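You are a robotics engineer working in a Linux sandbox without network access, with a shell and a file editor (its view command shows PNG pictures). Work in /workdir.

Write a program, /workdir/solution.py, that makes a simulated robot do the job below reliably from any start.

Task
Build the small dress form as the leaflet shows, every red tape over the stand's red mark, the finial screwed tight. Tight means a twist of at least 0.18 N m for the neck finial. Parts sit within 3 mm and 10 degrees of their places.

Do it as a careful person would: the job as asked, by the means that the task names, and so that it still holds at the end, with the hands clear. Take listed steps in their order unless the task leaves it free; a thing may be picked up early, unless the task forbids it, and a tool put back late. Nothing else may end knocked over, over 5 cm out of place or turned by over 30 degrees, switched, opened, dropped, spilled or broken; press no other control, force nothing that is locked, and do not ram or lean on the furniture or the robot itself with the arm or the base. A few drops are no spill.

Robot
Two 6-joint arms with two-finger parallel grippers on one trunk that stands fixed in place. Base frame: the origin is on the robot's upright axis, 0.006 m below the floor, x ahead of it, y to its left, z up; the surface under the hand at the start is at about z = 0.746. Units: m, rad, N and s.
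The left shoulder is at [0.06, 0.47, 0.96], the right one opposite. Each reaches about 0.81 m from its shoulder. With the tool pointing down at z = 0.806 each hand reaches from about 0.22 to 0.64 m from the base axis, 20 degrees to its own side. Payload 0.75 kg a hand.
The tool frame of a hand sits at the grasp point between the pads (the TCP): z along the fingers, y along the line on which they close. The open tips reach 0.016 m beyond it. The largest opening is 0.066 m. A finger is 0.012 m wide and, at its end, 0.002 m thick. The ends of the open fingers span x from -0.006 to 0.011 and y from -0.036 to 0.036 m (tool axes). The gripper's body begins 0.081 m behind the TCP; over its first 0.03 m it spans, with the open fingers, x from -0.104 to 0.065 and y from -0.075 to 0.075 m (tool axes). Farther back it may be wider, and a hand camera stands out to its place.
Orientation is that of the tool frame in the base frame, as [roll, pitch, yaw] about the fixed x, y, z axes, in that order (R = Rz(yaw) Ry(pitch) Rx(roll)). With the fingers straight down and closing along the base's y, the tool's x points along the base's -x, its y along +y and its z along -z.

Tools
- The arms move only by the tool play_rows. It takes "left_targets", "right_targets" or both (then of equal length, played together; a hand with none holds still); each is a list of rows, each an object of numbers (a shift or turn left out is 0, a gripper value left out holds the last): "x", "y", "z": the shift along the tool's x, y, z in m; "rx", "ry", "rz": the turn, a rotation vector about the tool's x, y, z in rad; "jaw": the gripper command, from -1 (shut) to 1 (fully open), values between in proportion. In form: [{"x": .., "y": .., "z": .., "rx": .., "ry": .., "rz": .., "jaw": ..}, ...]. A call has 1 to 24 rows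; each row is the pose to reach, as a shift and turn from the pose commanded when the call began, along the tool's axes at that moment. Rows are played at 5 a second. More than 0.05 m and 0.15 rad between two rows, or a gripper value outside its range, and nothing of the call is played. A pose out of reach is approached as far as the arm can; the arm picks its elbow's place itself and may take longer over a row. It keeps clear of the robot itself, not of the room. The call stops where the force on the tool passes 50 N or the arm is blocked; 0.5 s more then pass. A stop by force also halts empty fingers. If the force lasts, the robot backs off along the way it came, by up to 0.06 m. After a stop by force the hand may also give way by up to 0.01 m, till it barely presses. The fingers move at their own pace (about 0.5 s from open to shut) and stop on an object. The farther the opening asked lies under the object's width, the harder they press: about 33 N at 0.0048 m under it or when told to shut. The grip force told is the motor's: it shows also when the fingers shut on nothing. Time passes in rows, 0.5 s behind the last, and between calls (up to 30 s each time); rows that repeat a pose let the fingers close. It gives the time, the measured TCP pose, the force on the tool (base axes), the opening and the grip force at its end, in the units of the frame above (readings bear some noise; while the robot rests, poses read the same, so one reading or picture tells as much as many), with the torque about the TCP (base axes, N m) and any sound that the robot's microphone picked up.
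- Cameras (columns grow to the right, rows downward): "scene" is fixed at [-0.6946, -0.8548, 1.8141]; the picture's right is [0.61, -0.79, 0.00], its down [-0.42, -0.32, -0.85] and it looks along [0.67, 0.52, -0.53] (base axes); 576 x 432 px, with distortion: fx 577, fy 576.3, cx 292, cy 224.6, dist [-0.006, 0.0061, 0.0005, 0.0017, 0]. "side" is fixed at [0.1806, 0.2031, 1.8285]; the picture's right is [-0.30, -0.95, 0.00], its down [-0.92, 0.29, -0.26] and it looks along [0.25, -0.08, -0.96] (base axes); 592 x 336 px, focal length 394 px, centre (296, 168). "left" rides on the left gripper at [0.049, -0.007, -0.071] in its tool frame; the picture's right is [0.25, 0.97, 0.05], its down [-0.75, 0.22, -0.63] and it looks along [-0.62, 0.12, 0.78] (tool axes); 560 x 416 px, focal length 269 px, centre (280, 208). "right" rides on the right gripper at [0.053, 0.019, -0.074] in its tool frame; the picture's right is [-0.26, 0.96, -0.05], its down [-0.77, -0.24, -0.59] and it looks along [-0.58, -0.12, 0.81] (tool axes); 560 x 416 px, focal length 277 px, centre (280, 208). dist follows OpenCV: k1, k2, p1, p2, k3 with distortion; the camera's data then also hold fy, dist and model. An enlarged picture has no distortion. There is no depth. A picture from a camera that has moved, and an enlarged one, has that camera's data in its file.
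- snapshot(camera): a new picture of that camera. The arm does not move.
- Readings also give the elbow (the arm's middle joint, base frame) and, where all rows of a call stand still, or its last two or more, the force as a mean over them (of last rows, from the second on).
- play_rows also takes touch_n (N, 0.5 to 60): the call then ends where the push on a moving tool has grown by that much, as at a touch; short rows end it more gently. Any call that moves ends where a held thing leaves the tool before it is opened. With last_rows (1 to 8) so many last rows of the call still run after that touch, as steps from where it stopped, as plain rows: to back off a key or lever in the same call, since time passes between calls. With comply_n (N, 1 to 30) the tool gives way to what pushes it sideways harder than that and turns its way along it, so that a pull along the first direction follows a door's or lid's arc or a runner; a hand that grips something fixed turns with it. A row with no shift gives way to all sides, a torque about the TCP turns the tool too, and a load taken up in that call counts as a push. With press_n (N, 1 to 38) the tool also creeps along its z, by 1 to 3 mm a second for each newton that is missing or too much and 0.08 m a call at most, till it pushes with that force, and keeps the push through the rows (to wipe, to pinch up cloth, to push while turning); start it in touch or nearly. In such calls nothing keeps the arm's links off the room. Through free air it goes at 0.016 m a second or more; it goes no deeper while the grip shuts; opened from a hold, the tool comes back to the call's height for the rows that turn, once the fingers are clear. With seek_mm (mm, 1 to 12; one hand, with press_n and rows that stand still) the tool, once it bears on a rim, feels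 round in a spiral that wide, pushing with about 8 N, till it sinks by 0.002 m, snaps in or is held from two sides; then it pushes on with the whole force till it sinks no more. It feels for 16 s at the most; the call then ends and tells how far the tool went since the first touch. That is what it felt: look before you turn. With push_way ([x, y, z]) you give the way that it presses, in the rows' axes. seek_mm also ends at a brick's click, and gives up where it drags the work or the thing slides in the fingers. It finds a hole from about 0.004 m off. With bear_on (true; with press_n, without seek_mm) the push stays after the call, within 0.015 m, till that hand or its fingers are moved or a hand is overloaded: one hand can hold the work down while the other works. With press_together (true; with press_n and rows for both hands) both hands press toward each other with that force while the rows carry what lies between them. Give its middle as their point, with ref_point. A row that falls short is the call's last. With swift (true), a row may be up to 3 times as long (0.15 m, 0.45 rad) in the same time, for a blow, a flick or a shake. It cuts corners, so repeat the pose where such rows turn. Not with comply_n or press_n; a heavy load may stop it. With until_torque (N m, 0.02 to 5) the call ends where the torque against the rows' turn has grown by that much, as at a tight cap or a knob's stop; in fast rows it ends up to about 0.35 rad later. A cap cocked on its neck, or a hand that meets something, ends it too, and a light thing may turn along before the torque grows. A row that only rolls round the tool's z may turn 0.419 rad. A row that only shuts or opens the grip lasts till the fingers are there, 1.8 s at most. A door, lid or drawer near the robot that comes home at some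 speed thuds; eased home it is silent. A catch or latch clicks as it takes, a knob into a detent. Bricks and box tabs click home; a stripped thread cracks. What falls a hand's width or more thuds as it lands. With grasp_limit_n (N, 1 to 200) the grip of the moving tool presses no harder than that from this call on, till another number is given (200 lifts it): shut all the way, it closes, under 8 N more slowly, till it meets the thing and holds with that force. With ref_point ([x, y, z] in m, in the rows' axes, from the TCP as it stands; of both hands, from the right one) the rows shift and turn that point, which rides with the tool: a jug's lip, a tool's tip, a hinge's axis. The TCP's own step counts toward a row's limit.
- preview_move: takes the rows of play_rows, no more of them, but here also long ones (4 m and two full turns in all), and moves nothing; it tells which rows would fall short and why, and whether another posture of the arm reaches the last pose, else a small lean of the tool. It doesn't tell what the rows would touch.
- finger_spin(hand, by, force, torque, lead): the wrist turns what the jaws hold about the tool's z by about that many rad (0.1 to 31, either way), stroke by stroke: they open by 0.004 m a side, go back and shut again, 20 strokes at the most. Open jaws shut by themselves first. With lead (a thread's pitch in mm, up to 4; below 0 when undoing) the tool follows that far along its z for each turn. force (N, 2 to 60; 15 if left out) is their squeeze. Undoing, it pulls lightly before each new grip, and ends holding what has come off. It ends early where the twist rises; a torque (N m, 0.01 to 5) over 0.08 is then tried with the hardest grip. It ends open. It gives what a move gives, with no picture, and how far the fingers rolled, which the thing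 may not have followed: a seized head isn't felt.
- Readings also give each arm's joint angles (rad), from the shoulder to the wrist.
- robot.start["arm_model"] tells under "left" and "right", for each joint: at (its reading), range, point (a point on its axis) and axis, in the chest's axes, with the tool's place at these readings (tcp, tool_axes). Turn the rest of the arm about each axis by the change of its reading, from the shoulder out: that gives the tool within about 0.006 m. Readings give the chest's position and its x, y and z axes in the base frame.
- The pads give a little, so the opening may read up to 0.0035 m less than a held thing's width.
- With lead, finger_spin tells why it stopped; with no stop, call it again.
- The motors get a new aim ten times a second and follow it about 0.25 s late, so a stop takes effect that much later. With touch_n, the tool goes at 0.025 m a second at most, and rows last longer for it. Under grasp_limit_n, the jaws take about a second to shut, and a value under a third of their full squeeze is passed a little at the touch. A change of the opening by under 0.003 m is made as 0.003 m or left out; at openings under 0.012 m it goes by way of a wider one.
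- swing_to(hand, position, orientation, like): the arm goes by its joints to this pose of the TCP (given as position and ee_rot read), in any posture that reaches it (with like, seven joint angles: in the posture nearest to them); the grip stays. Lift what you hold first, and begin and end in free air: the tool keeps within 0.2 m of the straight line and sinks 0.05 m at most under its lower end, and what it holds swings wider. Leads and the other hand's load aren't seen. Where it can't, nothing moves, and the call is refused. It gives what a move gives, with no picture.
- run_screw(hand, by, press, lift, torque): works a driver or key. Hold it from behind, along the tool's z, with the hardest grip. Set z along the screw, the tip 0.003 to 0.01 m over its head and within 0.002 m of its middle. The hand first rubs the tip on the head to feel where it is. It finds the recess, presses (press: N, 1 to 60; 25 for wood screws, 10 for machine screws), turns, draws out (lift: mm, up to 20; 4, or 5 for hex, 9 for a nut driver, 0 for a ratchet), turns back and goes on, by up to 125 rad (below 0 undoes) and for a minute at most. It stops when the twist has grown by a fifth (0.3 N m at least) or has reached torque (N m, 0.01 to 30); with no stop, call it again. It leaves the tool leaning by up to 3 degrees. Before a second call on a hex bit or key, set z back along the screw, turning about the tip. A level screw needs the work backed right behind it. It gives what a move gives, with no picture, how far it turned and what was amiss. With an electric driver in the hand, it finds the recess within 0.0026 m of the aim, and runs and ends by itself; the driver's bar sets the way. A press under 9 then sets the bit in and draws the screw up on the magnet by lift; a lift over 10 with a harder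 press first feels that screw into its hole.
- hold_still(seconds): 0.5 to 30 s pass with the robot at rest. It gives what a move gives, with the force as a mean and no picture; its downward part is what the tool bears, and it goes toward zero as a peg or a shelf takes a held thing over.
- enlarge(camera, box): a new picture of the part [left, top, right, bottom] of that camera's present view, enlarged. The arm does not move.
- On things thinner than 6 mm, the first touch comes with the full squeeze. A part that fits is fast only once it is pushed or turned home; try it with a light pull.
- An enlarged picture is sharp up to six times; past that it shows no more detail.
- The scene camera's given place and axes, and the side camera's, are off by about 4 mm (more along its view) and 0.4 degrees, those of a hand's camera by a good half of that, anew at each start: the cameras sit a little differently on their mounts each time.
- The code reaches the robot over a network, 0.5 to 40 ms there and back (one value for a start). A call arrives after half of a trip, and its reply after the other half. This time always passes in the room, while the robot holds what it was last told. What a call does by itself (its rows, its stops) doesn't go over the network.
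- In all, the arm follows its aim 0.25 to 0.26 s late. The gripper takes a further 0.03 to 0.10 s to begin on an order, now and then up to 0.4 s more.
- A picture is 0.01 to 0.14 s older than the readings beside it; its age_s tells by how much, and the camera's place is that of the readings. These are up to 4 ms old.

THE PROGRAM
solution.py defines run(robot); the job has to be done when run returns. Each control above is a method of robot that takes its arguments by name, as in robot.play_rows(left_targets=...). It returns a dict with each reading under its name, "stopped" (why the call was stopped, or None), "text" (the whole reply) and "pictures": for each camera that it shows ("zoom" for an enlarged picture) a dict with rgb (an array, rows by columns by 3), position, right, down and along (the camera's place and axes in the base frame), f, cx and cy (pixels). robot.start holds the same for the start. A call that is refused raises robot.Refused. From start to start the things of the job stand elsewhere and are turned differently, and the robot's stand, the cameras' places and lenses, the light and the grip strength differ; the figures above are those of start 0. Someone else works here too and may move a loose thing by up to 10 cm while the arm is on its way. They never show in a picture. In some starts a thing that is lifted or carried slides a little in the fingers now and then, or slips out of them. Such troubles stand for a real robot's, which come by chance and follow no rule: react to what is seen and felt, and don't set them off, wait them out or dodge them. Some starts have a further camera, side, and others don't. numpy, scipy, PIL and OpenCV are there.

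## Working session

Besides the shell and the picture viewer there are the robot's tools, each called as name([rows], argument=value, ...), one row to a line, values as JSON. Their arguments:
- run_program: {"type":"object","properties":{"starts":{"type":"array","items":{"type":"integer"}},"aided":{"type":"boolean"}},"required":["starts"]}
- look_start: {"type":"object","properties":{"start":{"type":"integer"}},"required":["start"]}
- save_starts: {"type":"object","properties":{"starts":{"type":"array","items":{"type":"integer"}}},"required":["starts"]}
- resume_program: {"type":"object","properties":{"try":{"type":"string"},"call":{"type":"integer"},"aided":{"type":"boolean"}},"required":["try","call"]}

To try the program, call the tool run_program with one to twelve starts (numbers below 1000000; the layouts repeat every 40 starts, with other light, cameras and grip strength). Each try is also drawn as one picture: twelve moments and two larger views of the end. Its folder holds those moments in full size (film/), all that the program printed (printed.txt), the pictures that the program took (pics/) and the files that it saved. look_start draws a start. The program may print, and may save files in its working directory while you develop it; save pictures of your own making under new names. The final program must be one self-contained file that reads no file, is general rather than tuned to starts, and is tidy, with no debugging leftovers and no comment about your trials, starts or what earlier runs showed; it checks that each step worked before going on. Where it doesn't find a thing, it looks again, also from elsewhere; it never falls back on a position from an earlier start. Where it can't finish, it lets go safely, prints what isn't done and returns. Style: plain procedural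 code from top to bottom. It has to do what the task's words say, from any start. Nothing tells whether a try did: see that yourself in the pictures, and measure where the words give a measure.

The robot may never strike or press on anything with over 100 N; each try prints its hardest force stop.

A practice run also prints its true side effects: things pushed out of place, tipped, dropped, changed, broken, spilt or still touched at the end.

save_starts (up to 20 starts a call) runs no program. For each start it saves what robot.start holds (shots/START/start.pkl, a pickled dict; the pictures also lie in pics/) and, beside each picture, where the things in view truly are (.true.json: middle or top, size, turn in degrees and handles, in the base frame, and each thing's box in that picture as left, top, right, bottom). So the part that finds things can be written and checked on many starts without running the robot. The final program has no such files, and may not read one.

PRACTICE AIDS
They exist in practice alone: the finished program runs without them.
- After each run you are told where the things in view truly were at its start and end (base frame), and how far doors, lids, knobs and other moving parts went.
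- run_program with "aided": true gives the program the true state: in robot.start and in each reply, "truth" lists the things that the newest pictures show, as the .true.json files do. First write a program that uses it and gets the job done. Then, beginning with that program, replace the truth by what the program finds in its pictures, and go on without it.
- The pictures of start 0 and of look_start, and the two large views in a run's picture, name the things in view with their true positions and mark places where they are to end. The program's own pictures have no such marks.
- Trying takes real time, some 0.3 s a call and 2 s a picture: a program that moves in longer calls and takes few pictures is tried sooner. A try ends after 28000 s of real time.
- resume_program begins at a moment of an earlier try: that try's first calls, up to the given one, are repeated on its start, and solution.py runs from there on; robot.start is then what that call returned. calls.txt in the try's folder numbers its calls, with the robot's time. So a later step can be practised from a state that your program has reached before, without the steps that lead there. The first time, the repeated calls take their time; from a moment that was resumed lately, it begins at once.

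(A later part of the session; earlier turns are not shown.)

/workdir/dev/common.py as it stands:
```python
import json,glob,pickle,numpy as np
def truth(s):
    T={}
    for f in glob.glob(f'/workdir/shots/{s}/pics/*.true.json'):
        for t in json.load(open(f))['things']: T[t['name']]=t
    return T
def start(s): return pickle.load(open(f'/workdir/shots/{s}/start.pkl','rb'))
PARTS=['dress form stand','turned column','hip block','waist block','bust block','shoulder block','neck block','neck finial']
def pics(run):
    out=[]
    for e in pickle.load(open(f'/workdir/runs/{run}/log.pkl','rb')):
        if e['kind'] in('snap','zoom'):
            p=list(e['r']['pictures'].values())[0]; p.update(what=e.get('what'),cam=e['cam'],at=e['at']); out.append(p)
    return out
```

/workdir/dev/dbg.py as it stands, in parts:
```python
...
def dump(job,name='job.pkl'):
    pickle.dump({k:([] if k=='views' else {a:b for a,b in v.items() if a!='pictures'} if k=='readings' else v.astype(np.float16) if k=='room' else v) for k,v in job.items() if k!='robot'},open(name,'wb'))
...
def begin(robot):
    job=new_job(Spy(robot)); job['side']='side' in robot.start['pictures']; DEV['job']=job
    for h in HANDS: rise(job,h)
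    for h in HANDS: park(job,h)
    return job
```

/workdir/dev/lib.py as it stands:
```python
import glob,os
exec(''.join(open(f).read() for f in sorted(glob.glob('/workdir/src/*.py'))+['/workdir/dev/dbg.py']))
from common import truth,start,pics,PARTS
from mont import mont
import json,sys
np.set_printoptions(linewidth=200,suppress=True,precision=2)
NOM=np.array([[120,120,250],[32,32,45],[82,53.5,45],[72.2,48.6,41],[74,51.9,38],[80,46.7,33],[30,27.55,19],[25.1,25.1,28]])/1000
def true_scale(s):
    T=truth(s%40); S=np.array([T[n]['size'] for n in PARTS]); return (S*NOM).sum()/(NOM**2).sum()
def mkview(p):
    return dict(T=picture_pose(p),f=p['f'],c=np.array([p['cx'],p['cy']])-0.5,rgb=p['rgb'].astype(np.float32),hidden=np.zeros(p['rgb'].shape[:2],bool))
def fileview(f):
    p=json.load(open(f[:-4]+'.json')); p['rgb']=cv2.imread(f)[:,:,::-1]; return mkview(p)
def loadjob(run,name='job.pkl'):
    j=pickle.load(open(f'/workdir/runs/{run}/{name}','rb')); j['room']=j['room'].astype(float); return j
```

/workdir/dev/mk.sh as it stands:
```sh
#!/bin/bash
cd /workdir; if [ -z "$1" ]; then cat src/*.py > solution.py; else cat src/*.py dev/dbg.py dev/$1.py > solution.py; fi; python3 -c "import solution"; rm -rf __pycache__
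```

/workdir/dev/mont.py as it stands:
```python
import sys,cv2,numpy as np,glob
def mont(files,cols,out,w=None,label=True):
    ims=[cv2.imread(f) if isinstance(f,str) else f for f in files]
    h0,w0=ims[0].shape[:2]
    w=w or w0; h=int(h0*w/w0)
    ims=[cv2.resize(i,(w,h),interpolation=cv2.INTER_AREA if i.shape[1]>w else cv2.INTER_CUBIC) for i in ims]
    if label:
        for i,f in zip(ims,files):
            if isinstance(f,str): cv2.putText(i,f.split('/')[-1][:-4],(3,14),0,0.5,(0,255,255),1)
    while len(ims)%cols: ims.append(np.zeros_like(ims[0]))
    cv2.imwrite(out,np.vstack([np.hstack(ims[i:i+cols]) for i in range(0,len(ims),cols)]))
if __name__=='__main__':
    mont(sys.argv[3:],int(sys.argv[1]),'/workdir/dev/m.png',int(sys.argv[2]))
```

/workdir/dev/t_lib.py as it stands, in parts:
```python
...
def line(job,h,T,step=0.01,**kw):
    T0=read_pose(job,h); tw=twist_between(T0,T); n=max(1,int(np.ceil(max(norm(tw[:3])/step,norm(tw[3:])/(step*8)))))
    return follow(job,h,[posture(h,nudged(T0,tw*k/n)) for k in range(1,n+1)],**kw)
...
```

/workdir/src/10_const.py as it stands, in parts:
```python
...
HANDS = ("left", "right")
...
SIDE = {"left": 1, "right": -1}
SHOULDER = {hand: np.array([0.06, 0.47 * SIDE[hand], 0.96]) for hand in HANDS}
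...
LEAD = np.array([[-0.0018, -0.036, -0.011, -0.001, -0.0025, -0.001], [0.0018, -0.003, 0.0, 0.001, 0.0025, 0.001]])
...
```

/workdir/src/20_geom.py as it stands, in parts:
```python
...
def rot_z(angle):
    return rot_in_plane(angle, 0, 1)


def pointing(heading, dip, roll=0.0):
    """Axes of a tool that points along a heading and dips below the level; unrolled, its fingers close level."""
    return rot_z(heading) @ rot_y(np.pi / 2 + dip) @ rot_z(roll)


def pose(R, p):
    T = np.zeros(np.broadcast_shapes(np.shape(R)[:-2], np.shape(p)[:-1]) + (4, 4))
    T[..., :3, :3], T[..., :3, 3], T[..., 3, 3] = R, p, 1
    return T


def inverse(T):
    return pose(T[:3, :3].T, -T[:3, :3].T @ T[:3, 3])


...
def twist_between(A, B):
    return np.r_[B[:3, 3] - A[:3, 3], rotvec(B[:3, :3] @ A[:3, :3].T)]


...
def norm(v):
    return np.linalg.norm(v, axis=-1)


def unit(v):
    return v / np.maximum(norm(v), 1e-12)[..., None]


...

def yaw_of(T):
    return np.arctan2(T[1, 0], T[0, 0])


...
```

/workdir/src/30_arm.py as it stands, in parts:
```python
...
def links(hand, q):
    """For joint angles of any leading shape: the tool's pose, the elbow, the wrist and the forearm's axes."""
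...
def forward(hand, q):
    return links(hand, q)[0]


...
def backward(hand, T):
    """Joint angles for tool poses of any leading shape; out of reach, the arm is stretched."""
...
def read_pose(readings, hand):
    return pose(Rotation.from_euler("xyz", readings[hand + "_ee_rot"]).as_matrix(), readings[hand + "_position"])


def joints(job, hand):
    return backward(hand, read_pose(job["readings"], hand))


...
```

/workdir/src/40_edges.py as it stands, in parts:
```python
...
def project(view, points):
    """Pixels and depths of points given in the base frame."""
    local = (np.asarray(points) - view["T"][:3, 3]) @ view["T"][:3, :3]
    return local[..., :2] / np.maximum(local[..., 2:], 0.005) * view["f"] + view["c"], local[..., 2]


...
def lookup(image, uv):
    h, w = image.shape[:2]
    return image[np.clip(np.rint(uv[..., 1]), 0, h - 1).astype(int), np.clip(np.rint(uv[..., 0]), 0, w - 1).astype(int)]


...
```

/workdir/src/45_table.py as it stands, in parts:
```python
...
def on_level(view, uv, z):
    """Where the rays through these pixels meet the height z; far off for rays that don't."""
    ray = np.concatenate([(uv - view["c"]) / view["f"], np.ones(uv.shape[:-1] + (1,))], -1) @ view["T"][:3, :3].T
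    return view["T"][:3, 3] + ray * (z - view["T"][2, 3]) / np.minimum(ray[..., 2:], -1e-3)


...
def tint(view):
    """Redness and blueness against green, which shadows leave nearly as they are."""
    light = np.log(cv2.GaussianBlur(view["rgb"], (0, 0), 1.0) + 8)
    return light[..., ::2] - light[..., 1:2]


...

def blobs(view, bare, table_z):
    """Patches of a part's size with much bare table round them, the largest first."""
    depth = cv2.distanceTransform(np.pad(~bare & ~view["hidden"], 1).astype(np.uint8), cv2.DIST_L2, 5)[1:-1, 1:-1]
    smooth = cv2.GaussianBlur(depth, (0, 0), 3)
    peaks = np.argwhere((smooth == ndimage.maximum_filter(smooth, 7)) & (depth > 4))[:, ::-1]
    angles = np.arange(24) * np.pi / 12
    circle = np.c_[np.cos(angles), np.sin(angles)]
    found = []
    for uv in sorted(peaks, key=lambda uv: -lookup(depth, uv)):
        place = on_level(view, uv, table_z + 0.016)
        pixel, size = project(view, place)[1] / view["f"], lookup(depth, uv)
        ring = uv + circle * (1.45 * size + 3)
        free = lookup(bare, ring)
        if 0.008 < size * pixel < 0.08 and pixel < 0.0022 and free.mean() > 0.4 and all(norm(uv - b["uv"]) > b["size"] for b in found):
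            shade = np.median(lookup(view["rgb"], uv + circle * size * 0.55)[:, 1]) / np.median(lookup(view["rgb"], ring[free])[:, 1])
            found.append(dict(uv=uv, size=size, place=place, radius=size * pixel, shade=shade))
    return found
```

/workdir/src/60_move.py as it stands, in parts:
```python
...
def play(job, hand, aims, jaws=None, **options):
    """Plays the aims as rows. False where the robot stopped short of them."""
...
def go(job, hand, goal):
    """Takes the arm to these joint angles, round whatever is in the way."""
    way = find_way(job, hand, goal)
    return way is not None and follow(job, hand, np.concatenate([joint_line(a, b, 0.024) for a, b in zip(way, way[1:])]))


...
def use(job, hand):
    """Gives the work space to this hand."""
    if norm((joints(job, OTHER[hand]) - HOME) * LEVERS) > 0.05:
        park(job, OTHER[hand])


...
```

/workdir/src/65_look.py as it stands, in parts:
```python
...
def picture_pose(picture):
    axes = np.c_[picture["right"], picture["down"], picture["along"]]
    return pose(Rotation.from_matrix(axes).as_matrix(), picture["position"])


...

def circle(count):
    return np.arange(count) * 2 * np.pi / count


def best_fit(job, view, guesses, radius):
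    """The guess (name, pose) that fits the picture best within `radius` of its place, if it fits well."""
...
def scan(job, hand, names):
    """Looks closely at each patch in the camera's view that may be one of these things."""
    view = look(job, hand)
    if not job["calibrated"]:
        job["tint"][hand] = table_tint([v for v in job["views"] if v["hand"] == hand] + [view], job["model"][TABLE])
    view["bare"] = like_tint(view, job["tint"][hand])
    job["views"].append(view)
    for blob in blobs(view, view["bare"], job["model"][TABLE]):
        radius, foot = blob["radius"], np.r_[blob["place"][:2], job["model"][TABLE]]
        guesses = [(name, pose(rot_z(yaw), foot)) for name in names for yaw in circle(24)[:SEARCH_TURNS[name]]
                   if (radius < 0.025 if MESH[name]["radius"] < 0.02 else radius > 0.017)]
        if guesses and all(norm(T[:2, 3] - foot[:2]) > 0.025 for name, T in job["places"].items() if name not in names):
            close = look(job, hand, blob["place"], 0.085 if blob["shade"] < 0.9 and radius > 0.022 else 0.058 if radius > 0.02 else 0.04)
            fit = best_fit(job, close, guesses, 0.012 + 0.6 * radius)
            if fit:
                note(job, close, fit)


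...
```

View /workdir/dev/m.png

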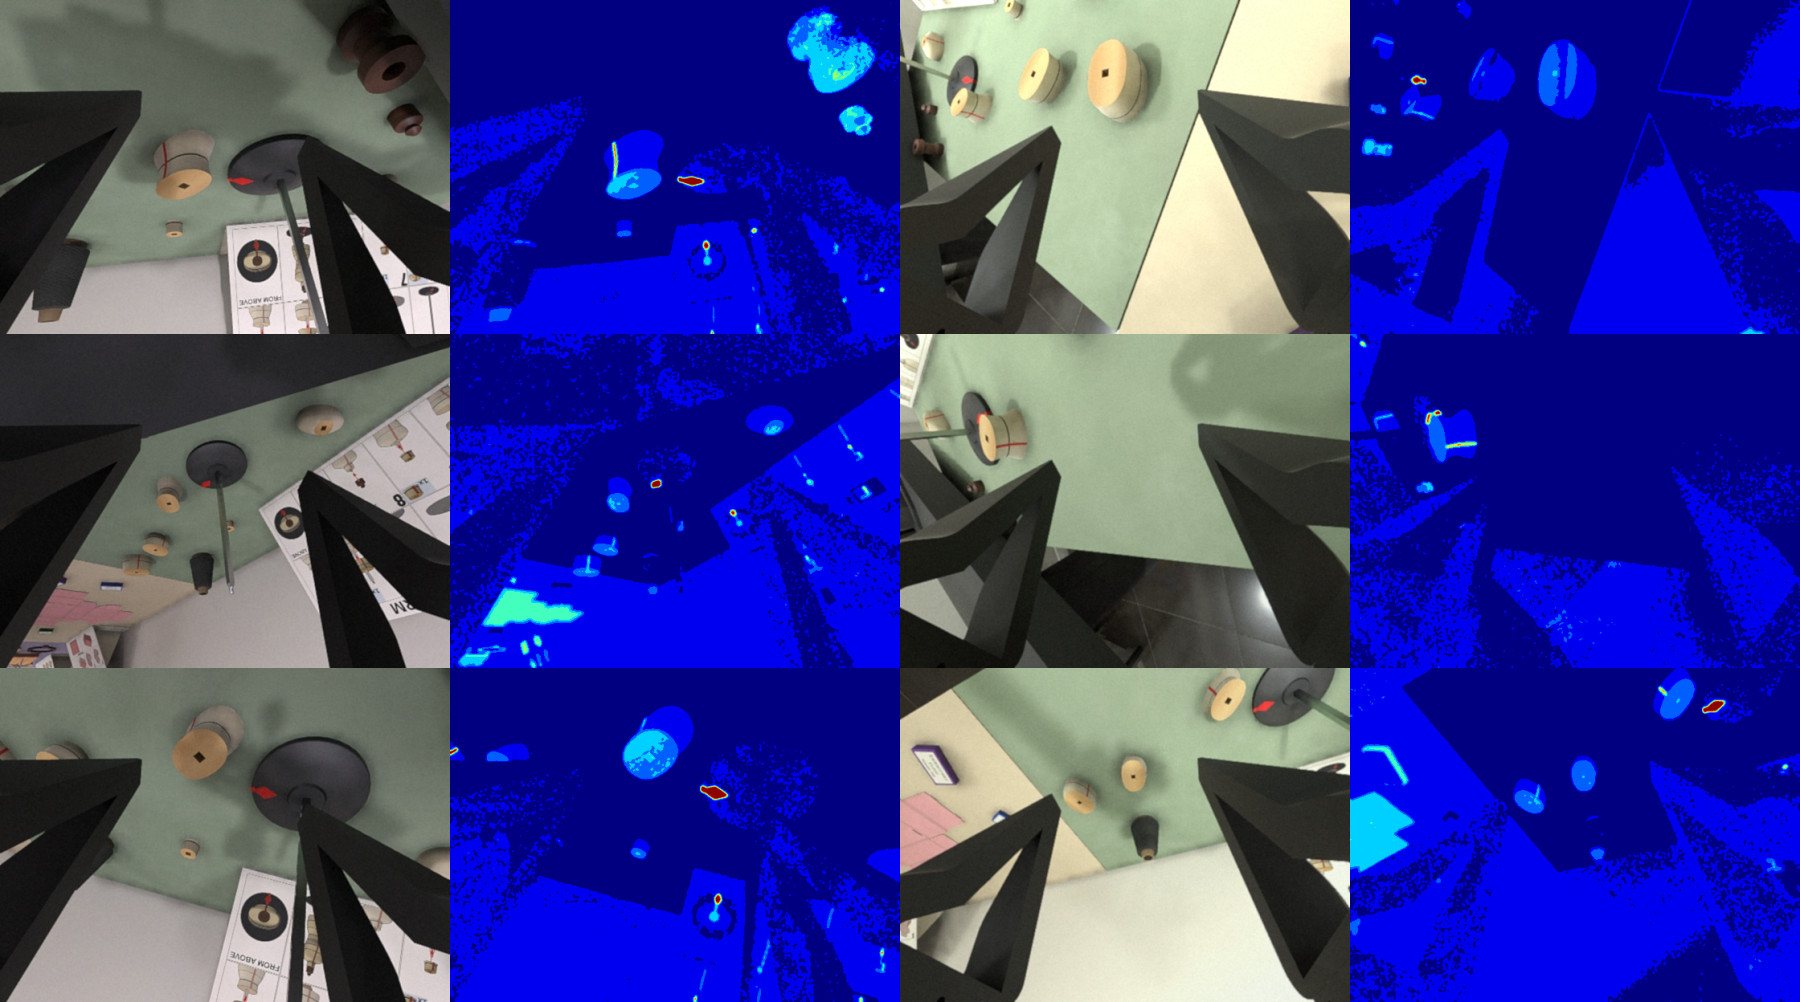

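```bash
cd /workdir && python3 - <<'EOF'
p='/workdir/src/45_table.py'; s=open(p).read()
a=s.index("def blobs")
s=s[:a]+'''def blobs(view, colour, table_z):
    """Patches of a part's size that stand out from the bare table, or that are redder than what is round them."""
    spokes = rot_z(circle(24))[:, :2, 0]
    found = []
    for ground in (view["bare"], cv2.GaussianBlur(tint(view)[..., 0], (0, 0), 1.5) < colour[0] + 0.19):
        depth = cv2.distanceTransform(np.pad(~ground & ~view["hidden"], 1).astype(np.uint8), cv2.DIST_L2, 5)[1:-1, 1:-1]
        smooth = cv2.GaussianBlur(depth, (0, 0), 3)
        peaks = np.argwhere((smooth == ndimage.maximum_filter(smooth, 7)) & (depth > 4))[:, ::-1]
        for uv in peaks[np.argsort(-lookup(depth, peaks))]:
            place = on_level(view, uv, table_z + 0.016)
            pixel, size = project(view, place)[1] / view["f"], lookup(depth, uv)
            ring = uv + spokes * (1.45 * size + 3)
            free = lookup(ground, ring)
            if 0.008 < size * pixel < 0.08 and pixel < 0.0022 and free.mean() > 0.4 and all(norm(uv - b["uv"]) > 1.3 * b["size"] for b in found):
                shade = np.median(lookup(view["rgb"], uv + spokes * size * 0.55)[:, 1]) / np.median(lookup(view["rgb"], ring[free])[:, 1] + 1)
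                found.append(dict(uv=uv, size=size, place=place, radius=size * pixel, shade=shade))
    return found
'''
open(p,'w').write(s)
p='/workdir/src/65_look.py'; s=open(p).read()
s=s.replace('blobs(view, view["bare"], job','blobs(view, job["tint"][hand], job').replace('''def circle(count):
    return np.arange(count) * 2 * np.pi / count


''','')
open(p,'w').write(s)
p='/workdir/src/20_geom.py'; s=open(p).read()
s=s.replace("def yaw_of",'''def circle(count):
    return np.arange(count) * 2 * np.pi / count


def yaw_of''').replace("np.arctan2(T[1, 0], T[0, 0])","np.arctan2(T[..., 1, 0], T[..., 0, 0])"); open(p,'w').write(s)
EOF
cat > dev/t7.py <<'EOF'
def run(robot):
    job=begin(robot); out=[]; rng=job['random']; job['room']+=1
    for h in HANDS:
        use(job,h)
        for x,y,hd,dip in ((.3,.35,-30,90),(.35,.1,-70,35),(.4,.15,-10,50),(.36,.08,-50,90)):
            q=backward(h,pose(pointing(np.radians(hd)*SIDE[h],np.radians(dip)),[x,y*SIDE[h],1.07])); go(job,h,q); a=backward(h,job['aim'][h]); L=[]
            c=q+LEAD.mean(0); w=np.array([8,30,18,10,10,10])/1000
            for k in [0]*4+list(np.r_[0:1:6j,1:-1:15j,-1:1:15j]):
                a=c+w*k; play(job,h,[forward(h,a)]*2); L.append(np.r_[a,joints(job,h)])
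            out.append((h,q,np.array(L)))
    pickle.dump(out,open('fr.pkl','wb'))
EOF
dev/mk.sh t7
```

```text
(no output)
```

run_program(starts=[5,21], aided=true)

```text
start 5: the program ran to its end; ended at 353 s after 339 calls; force stops 0; side effects: none; picture: runs/016_start5/film.png
truly, at the start (base frame, m): dress form stand middle [0.422, 0.007, 0.868], turned 3.0 degrees; turned column middle [0.45, -0.19, 0.765], turned -160.0 degrees; hip block middle [0.286, -0.204, 0.765], turned 23.0 degrees; waist block middle [0.459, 0.319, 0.763], turned 62.0 degrees; bust block middle [0.372, 0.223, 0.761], turned 98.0 degrees; shoulder block middle [0.424, -0.324, 0.759], turned 151.0 degrees; neck block middle [0.517, -0.101, 0.752], turned 92.0 degrees; neck finial middle [0.289, -0.035, 0.756], turned -116.0 degrees; dress form leaflet middle [0.617, 0.282, 0.879], turned -85.0 degrees; grey thread cone middle [0.676, -0.111, 0.803], turned -57.0 degrees
truly, at the end (base frame, m): dress form stand middle [0.422, 0.007, 0.868], turned 3.0 degrees; turned column middle [0.45, -0.19, 0.765], turned -160.0 degrees; hip block middle [0.286, -0.204, 0.765], turned 23.0 degrees; waist block middle [0.459, 0.319, 0.763], turned 62.0 degrees; bust block middle [0.372, 0.223, 0.761], turned 98.0 degrees; shoulder block middle [0.424, -0.324, 0.759], turned 151.0 degrees; neck block middle [0.517, -0.101, 0.752], turned 92.0 degrees; neck finial middle [0.289, -0.035, 0.756], turned -116.0 degrees; grey thread cone middle [0.676, -0.111, 0.803], turned -57.0 degrees

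start 21: the program ran to its end; ended at 354 s after 339 calls; force stops 0; side effects: none; picture: runs/016_start21/film.png
truly, at the start (base frame, m): dress form stand middle [0.492, 0.055, 0.877], turned -91.0 degrees; turned column middle [0.293, -0.246, 0.769], turned -27.0 degrees; hip block middle [0.507, -0.303, 0.769], turned 31.0 degrees; waist block middle [0.425, -0.052, 0.767], turned -102.0 degrees; bust block middle [0.398, 0.196, 0.766], turned 169.0 degrees; shoulder block middle [0.452, 0.31, 0.763], turned 69.0 degrees; neck block middle [0.584, -0.124, 0.756], turned 161.0 degrees; neck finial middle [0.515, 0.32, 0.76], turned -124.0 degrees; black thread cone middle [0.494, -0.482, 0.808], turned 55.0 degrees; grey thread cone middle [0.697, -0.249, 0.808], turned -100.0 degrees; floss box middle [0.294, -0.502, 0.754], turned -177.0 degrees; needle box middle [0.384, -0.536, 0.753], turned 58.0 degrees
truly, at the end (base frame, m): dress form stand middle [0.492, 0.055, 0.877], turned -91.0 degrees; turned column middle [0.293, -0.246, 0.769], turned -27.0 degrees; hip block middle [0.507, -0.303, 0.769], turned 31.0 degrees; waist block middle [0.425, -0.052, 0.767], turned -102.0 degrees; bust block middle [0.398, 0.196, 0.766], turned 169.0 degrees; shoulder block middle [0.452, 0.31, 0.763], turned 69.0 degrees; neck block middle [0.584, -0.124, 0.756], turned 161.0 degrees; neck finial middle [0.515, 0.32, 0.76], turned -124.0 degrees
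truly, parts that move: pink mailer left inner wall turns from 90 (shut) to 0 (open) degrees: 0 at the start, 0 to 0 on the way, 0 at the end
```

```bash
cd /workdir/dev && cat > fr.py <<'EOF'
from lib import *
ims=[]
for s in (5,21):
    D=pickle.load(open(f'../runs/016_start{s}/fr.pkl','rb'))
    for h in HANDS:
        for j in range(6):
            im=np.full((280,280,3),255,np.uint8); w=[10,36,24,14,14,14][j]
            for g in range(-40,41,5):
                k=int(140+g/w*140); col=(225,)*3 if g else (150,)*3; cv2.line(im,(k,0),(k,280),col); cv2.line(im,(0,k),(280,k),col)
            for col,(hh,q,L) in zip([(255,0,0),(0,160,0),(0,0,255),(0,0,0)],[d for d in D if d[0]==h]):
                P=np.c_[L[:,j]-q[j]-LEAD.mean(0)[j],-(L[:,6+j]-q[j])]*1000/w*140+140
                cv2.polylines(im,[P.astype(np.int32)],False,col,1,cv2.LINE_AA)
            cv2.putText(im,f'{s} {h} j{j}',(2,12),0,.45,(0,0,0)); ims.append(im)
mont(ims,6,'m.png')
EOF
python3 fr.py
```

```text
(no output)
```

View /workdir/dev/m.png

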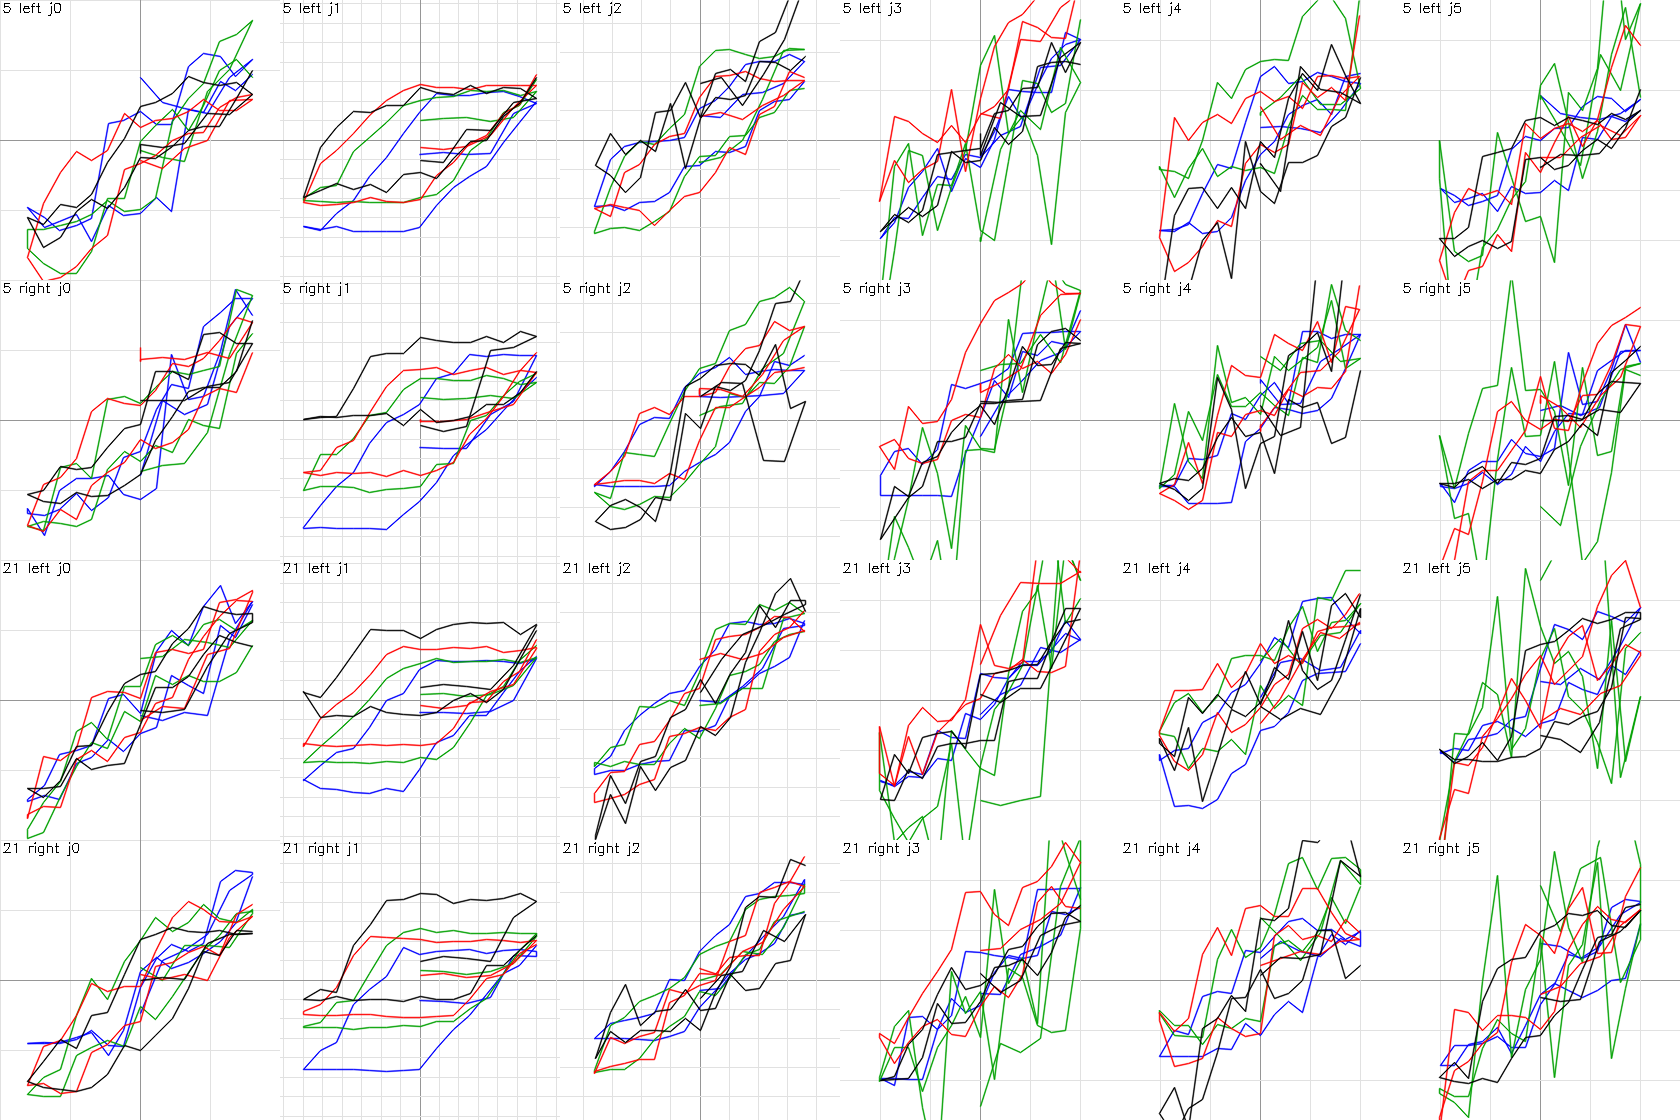

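```bash
cd /workdir && cat > dev/t7.py <<'EOF'
def run(robot):
    job=begin(robot); out=[]; rng=job['random']; job['room']+=1; h='left'
    for mode in range(4):
        for x,y,hd,dip in ((.3,.35,-30,90),(.35,.1,-70,35),(.4,.15,-10,50),(.36,.08,-50,90)):
            q=backward(h,pose(pointing(np.radians(hd)*SIDE[h],np.radians(dip)),[x,y*SIDE[h],1.07])); go(job,h,q); L=[]
            c=q+LEAD.mean(0); w=np.array([8,30,18,10,10,10])/1000
            for k in [0]*4+list(np.r_[0:1:6j,1:-1:15j,-1:1:15j]):
                a=c+w*k; A=forward(h,a)
                if mode==0: play(job,h,[A])
                if mode==1: play(job,h,[A]*5)
                if mode==2: play(job,h,[A],touch_n=50)
                if mode==3:
                    job['readings']=job['robot'].swing_to(hand=h,position=A[:3,3].tolist(),like=np.insert(a,2,0).tolist(),orientation=Rotation.from_matrix(A[:3,:3]).as_euler('xyz').tolist()); job['aim'][h]=A
                L.append(np.r_[a,joints(job,h),job['readings']['time_s']])
            out.append((mode,q,np.array(L)))
    pickle.dump(out,open('fr.pkl','wb'))
EOF
dev/mk.sh t7; cd dev; python3 - <<'EOF'
s=open('fr.py').read().replace('(5,21)','(5,)').replace('016','017').replace('for h in HANDS','for h in range(4)')
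s+='''
for m,q,L in D: print(m,np.diff(L[:,-1]).mean().round(2),(forward('left',L[:4,6:12])[:,:3,3].std(0)*1000))
'''
open('fr.py','w').write(s)
EOF
```

```text
(no output)
```

run_program(starts=[5], aided=true)

```text
start 5: the program ran to its end; ended at 680 s after 667 calls; force stops 0; side effects: none; picture: runs/017_start5/film.png
truly, at the start (base frame, m): dress form stand middle [0.422, 0.007, 0.868], turned 3.0 degrees; turned column middle [0.45, -0.19, 0.765], turned -160.0 degrees; hip block middle [0.286, -0.204, 0.765], turned 23.0 degrees; waist block middle [0.459, 0.319, 0.763], turned 62.0 degrees; bust block middle [0.372, 0.223, 0.761], turned 98.0 degrees; shoulder block middle [0.424, -0.324, 0.759], turned 151.0 degrees; neck block middle [0.517, -0.101, 0.752], turned 92.0 degrees; neck finial middle [0.289, -0.035, 0.756], turned -116.0 degrees; dress form leaflet middle [0.617, 0.282, 0.879], turned -85.0 degrees; grey thread cone middle [0.676, -0.111, 0.803], turned -57.0 degrees
truly, at the end (base frame, m): dress form stand middle [0.422, 0.007, 0.868], turned 3.0 degrees; turned column middle [0.45, -0.19, 0.765], turned -160.0 degrees; hip block middle [0.286, -0.204, 0.765], turned 23.0 degrees; waist block middle [0.459, 0.319, 0.763], turned 62.0 degrees; bust block middle [0.372, 0.223, 0.761], turned 98.0 degrees; shoulder block middle [0.424, -0.324, 0.759], turned 151.0 degrees; neck block middle [0.517, -0.101, 0.752], turned 92.0 degrees; neck finial middle [0.289, -0.035, 0.756], turned -116.0 degrees; dress form leaflet middle [0.617, 0.282, 0.879], turned -85.0 degrees; floss box middle [0.367, -0.547, 0.751], turned -37.0 degrees
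```

```bash
cd /workdir/dev && python3 fr.py
```

```text
0 0.71 [0. 0. 0.]
0 0.74 [0.13 0.13 0.  ]
0 0.72 [0.   0.04 0.  ]
0 0.72 [0. 0. 0.]
1 1.51 [0. 0. 0.]
1 1.51 [0. 0. 0.]
1 1.51 [0. 0. 0.]
1 1.51 [0. 0. 0.]
2 0.72 [0.3  0.52 0.04]
2 0.73 [0.   0.   0.04]
2 0.72 [0. 0. 0.]
2 0.73 [0.17 0.13 0.  ]
3 0.71 [0.04 0.04 0.  ]
3 0.71 [0.04 0.   0.09]
3 0.72 [0.   0.05 0.  ]
3 0.71 [0. 0. 0.]
```

View /workdir/dev/m.png

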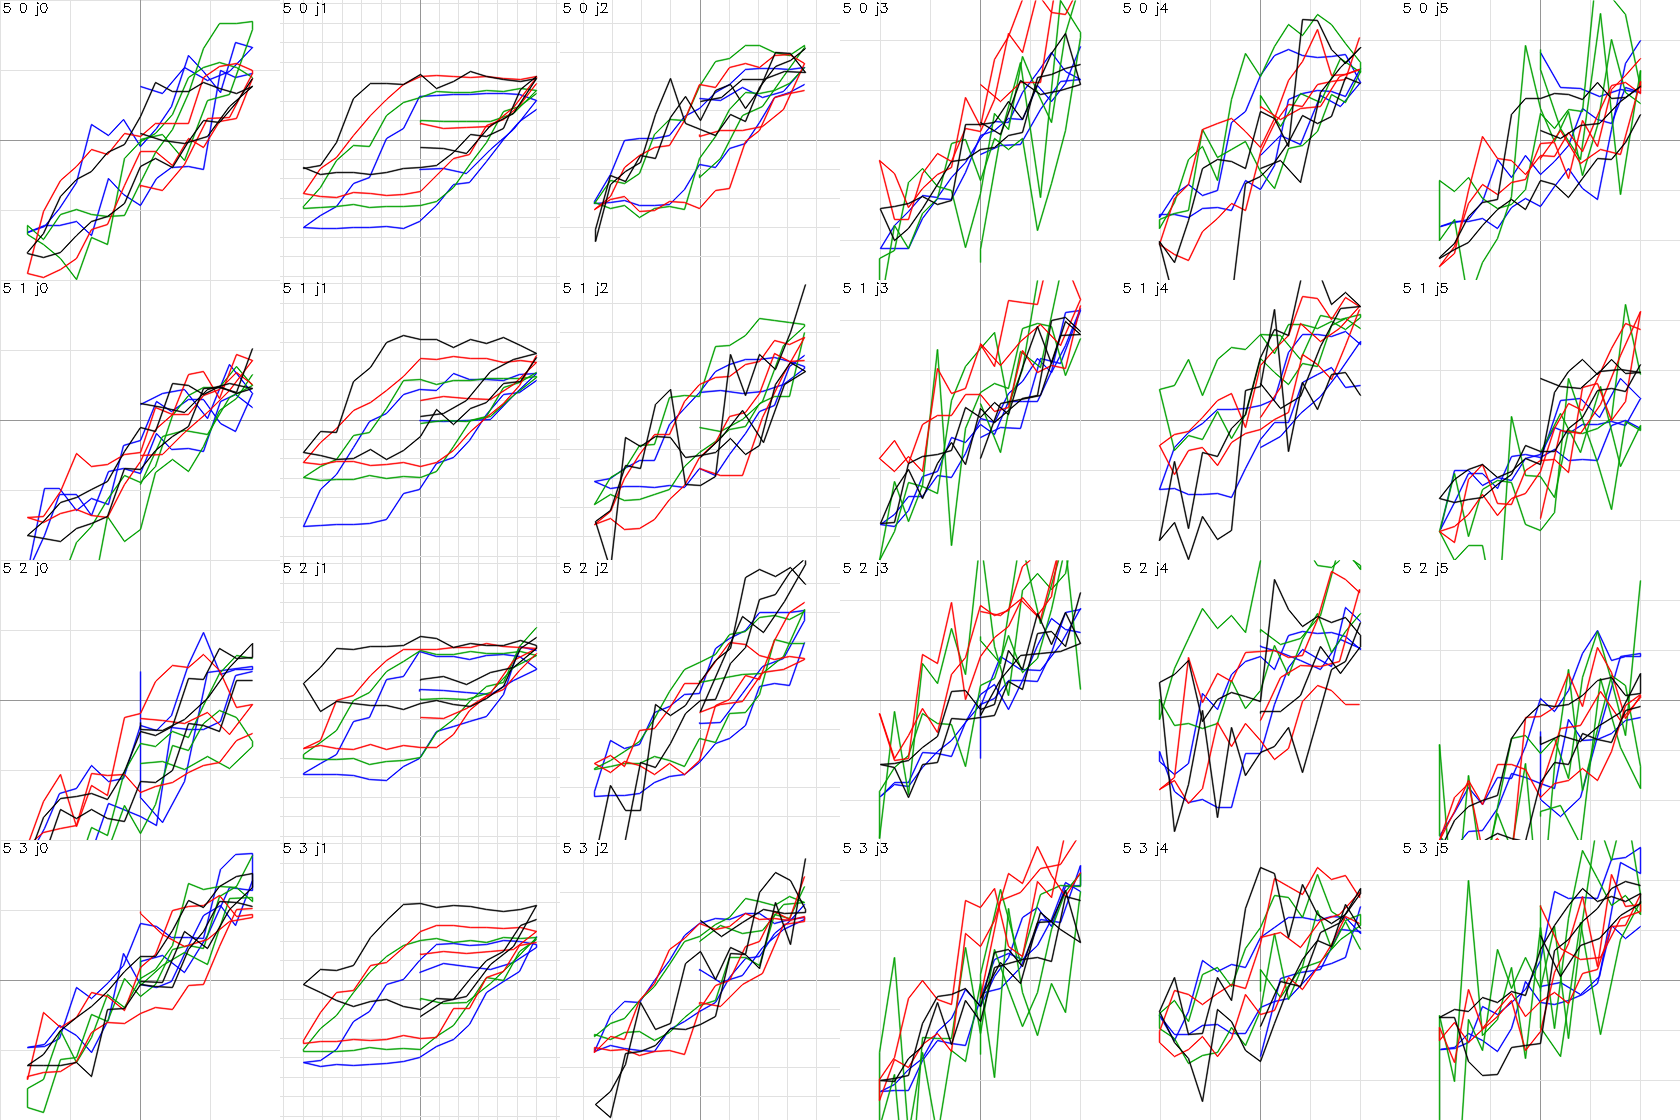

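```bash
cd /workdir/dev && cat > noise.py <<'EOF'
from lib import *
for s in (9,19):
  P=pickle.load(open(f'../runs/014_start{s}/pics.pkl','rb'))
  for h in HANDS:
    L=[p for p in P if p['cam']==h and p['what']=='survey']
    F=[forward(h,np.delete(np.array(p['at'][h+'_joint angles']),2)) for p in L]; R=[read_pose(p['at'],h) for p in L]; C=[picture_pose(p) for p in L]
    def sd(A,B):
        M=[inverse(a)@b for a,b in zip(A,B)]; return np.std([twist_between(M[0],m) for m in M],0,ddof=1)*1000
    print(s,h,'joint-read',sd(F,R),'joint-cam',sd(F,C),'read-cam',sd(R,C))
  print(L[0]['at'][h+'_joint angles'],L[0]['at'][h+'_ee_rot'],L[0]['at'][h+'_position'],L[0]['at'][h+'_elbow'],L[0]['position'],L[0]['right'])
  print([np.round(twist_between(picture_pose(P[0]),picture_pose(p))*1000,2).tolist() for p in P[1:3]])
EOF
python3 noise.py
```

```text
9 left joint-read [0.2  0.23 0.36 1.39 0.65 1.53] joint-cam [0.26 0.2  0.25 1.86 1.24 1.1 ] read-cam [0.09 0.13 0.15 1.17 1.49 0.82]
9 right joint-read [0.15 0.17 0.43 1.25 0.96 0.8 ] joint-cam [0.16 0.22 0.36 1.78 0.9  0.78] read-cam [0.15 0.15 0.19 1.09 1.52 0.58]
[0.379, -0.553, 0.0, 1.941, 0.033, 1.826, 0.382] [3.136, -0.077, -3.14] [0.2189, -0.3997, 1.1019] [-0.04, -0.5101, 1.2461] [ 0.17 -0.39  1.18] [ 0.28  0.96 -0.01]
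[[0.0, 0.0, 0.0, 0.09, 0.12, 0.03], [87.6, -100.1, -18.6, -1.44, -340.93, 0.12]]
19 left joint-read [0.26 0.16 0.34 0.71 1.1  0.55] joint-cam [0.28 0.13 0.34 1.25 0.71 0.4 ] read-cam [0.23 0.19 0.2  0.79 0.92 0.45]
19 right joint-read [0.29 0.11 0.18 0.66 0.97 0.53] joint-cam [0.27 0.05 0.27 0.48 0.62 0.62] read-cam [0.28 0.16 0.17 0.72 0.5  0.73]
[0.379, -0.555, 0.0, 1.941, 0.033, 1.824, 0.384] [3.138, -0.077, -3.14] [0.2189, -0.3997, 1.1022] [-0.04, -0.51, 1.2461] [ 0.17 -0.39  1.18] [0.32 0.95 0.05]
[[0.0, 0.0, 0.0, 0.0, 0.0, 0.0], [0.0, 0.0, 0.0, 0.0, 0.0, 0.0]]
```

```bash
cd /workdir/dev && cat > fr2.py <<'EOF'
from lib import *
from scipy.optimize import least_squares
RES=[]
for r in ('016_start5','016_start21','017_start5'):
    for h,q,L in pickle.load(open(f'../runs/{r}/fr.pkl','rb')):
        if h in (0,1,2): continue
        hh=h if isinstance(h,str) else 'left'
        def sim(c,b,j):
            x=L[3,6+j]; o=[]
            for a in L[4:,j]: x=np.clip(x,a-c-abs(b),a-c+abs(b)); o.append(x)
            return np.array(o)
        P=np.array([least_squares(lambda p:sim(*p,j)-L[4:,6+j],[LEAD[:,j].mean(),np.ptp(LEAD[:,j])/2]).x for j in range(6)])
        Q=np.array([sim(*P[j],j) for j in range(6)]).T
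        E=np.array([twist_between(a,b) for a,b in zip(forward(hh,Q),forward(hh,L[4:,6:12]))])*1000
        T,e,w,_=links(hh,q); u=unit((w-SHOULDER[hh])[:2]); R=[(p-SHOULDER[hh])[:2]@u for p in (e,w,T[:3,3])]
        print(r[-3:],h,np.array(R),'c',(P[:,0]*1000).round(0),'b',abs(P[:,1]*1000).round(1),'res',E.std(0).round(1))
EOF
python3 fr2.py
```

```text
rt5 left [-0.03  0.27  0.27] c [  1. -12.  -6.   0.   1.   2.] b [ 2.3 12.9  6.   0.3  2.5  4.6] res [0.3 0.5 0.7 1.9 2.  1.5]
rt5 left [0.03 0.32 0.46] c [  2. -18.  -6.   2.  -3.   1.] b [ 0.4 15.6  5.8  0.8  4.1  0.7] res [0.7 0.6 1.1 3.1 2.8 2.3]
rt5 left [0.07 0.37 0.46] c [  2. -20.  -5.  -5.  -0.   3.] b [ 2.3 15.7  6.6  0.6  2.7  1.3] res [0.4 0.3 0.9 3.1 2.5 2.3]
rt5 left [0.2  0.49 0.49] c [  1. -21. -12.   0.   3.   3.] b [ 2.3 17.8  3.2  0.9  1.4  3.3] res [0.5 0.5 1.1 3.3 2.5 2. ]
rt5 right [-0.03  0.27  0.27] c [  1. -13.  -5.  -1.  -0.   1.] b [ 0.6 10.6  7.5  2.   2.3  0.4] res [0.4 0.6 0.6 1.6 2.5 2.1]
rt5 right [0.03 0.32 0.46] c [  1. -17.  -7.   0.  -3.   1.] b [ 2.  15.4  4.1  0.   2.3  7.1] res [0.8 0.6 0.9 3.1 4.2 3.2]
rt5 right [0.07 0.37 0.46] c [  0. -19.  -7.  -5.  -2.   1.] b [ 2.2 16.2  5.3  2.7  2.   0. ] res [0.7 0.4 0.7 1.9 1.9 2.2]
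rt5 right [0.2  0.49 0.49] c [  1. -29.  -4.   0.  -1.   2.] b [ 2.  20.1  2.8  0.4  0.7  2.6] res [0.5 0.4 1.7 3.9 3.  1.9]
t21 left [-0.03  0.27  0.27] c [  0. -13.  -6.   1.   0.  -1.] b [ 1.6 13.4  5.7  1.   2.9  3.3] res [0.4 0.4 0.4 1.6 2.3 1.8]
t21 left [0.03 0.32 0.46] c [  0. -17.  -7.   3.  -2.   1.] b [ 1.3 16.4  5.   0.5  3.   6.7] res [0.4 0.3 0.7 2.7 4.3 2.5]
t21 left [0.07 0.37 0.46] c [  0. -21.  -5.  -2.  -2.   0.] b [ 1.1 17.8  4.   1.1  2.8  0.1] res [0.4 0.5 0.9 2.2 2.7 2.5]
t21 left [0.2  0.49 0.49] c [  0. -27.  -4.   1.  -1.   0.] b [ 1.8 20.4  0.8  1.1  2.7  3.5] res [0.5 0.5 1.4 2.7 2.4 2.2]
t21 right [-0.03  0.27  0.27] c [  0. -12.  -6.   0.   1.   2.] b [ 0.7 14.9  4.9  1.3  3.8  1.4] res [0.5 0.4 0.5 1.8 1.6 1.6]
t21 right [0.03 0.32 0.46] c [  1. -19.  -6.   3.  -2.  -0.] b [ 2.  17.7  4.   0.   2.5  1.6] res [0.4 0.5 0.8 2.9 2.1 2.2]
t21 right [0.07 0.37 0.46] c [  1. -20.  -5.  -2.  -1.   0.] b [ 1.9 20.3  1.6  2.7  4.1  0. ] res [0.4 0.4 0.7 2.3 1.9 2. ]
t21 right [0.2  0.49 0.49] c [  2. -26.  -4.   1.   0.   1.] b [ 2.5 18.3  0.   1.4  1.4  2.9] res [0.5 0.4 1.4 3.1 2.5 1.7]
rt5 3 [-0.03  0.27  0.27] c [ -1. -12.  -6.   1.  -0.  -0.] b [ 1.8 14.   6.9  0.4  4.6  2.5] res [0.3 0.3 0.4 1.9 1.7 2.4]
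rt5 3 [0.03 0.32 0.46] c [  0. -16.  -7.   3.  -1.  -0.] b [ 0.6 16.   5.8  0.   3.8  0.7] res [0.4 0.3 0.5 2.3 1.9 1.9]
rt5 3 [0.07 0.37 0.46] c [  0. -18.  -6.  -3.  -1.   0.] b [ 2.5 16.2  6.2  0.2  3.2  1.8] res [0.4 0.5 0.8 2.3 2.9 1.9]
rt5 3 [0.2  0.49 0.49] c [ -0. -26.  -4.   1.  -1.  -1.] b [ 1.5 18.6  0.   1.   4.2  2.4] res [0.4 0.5 1.3 3.4 2.8 2.4]
```

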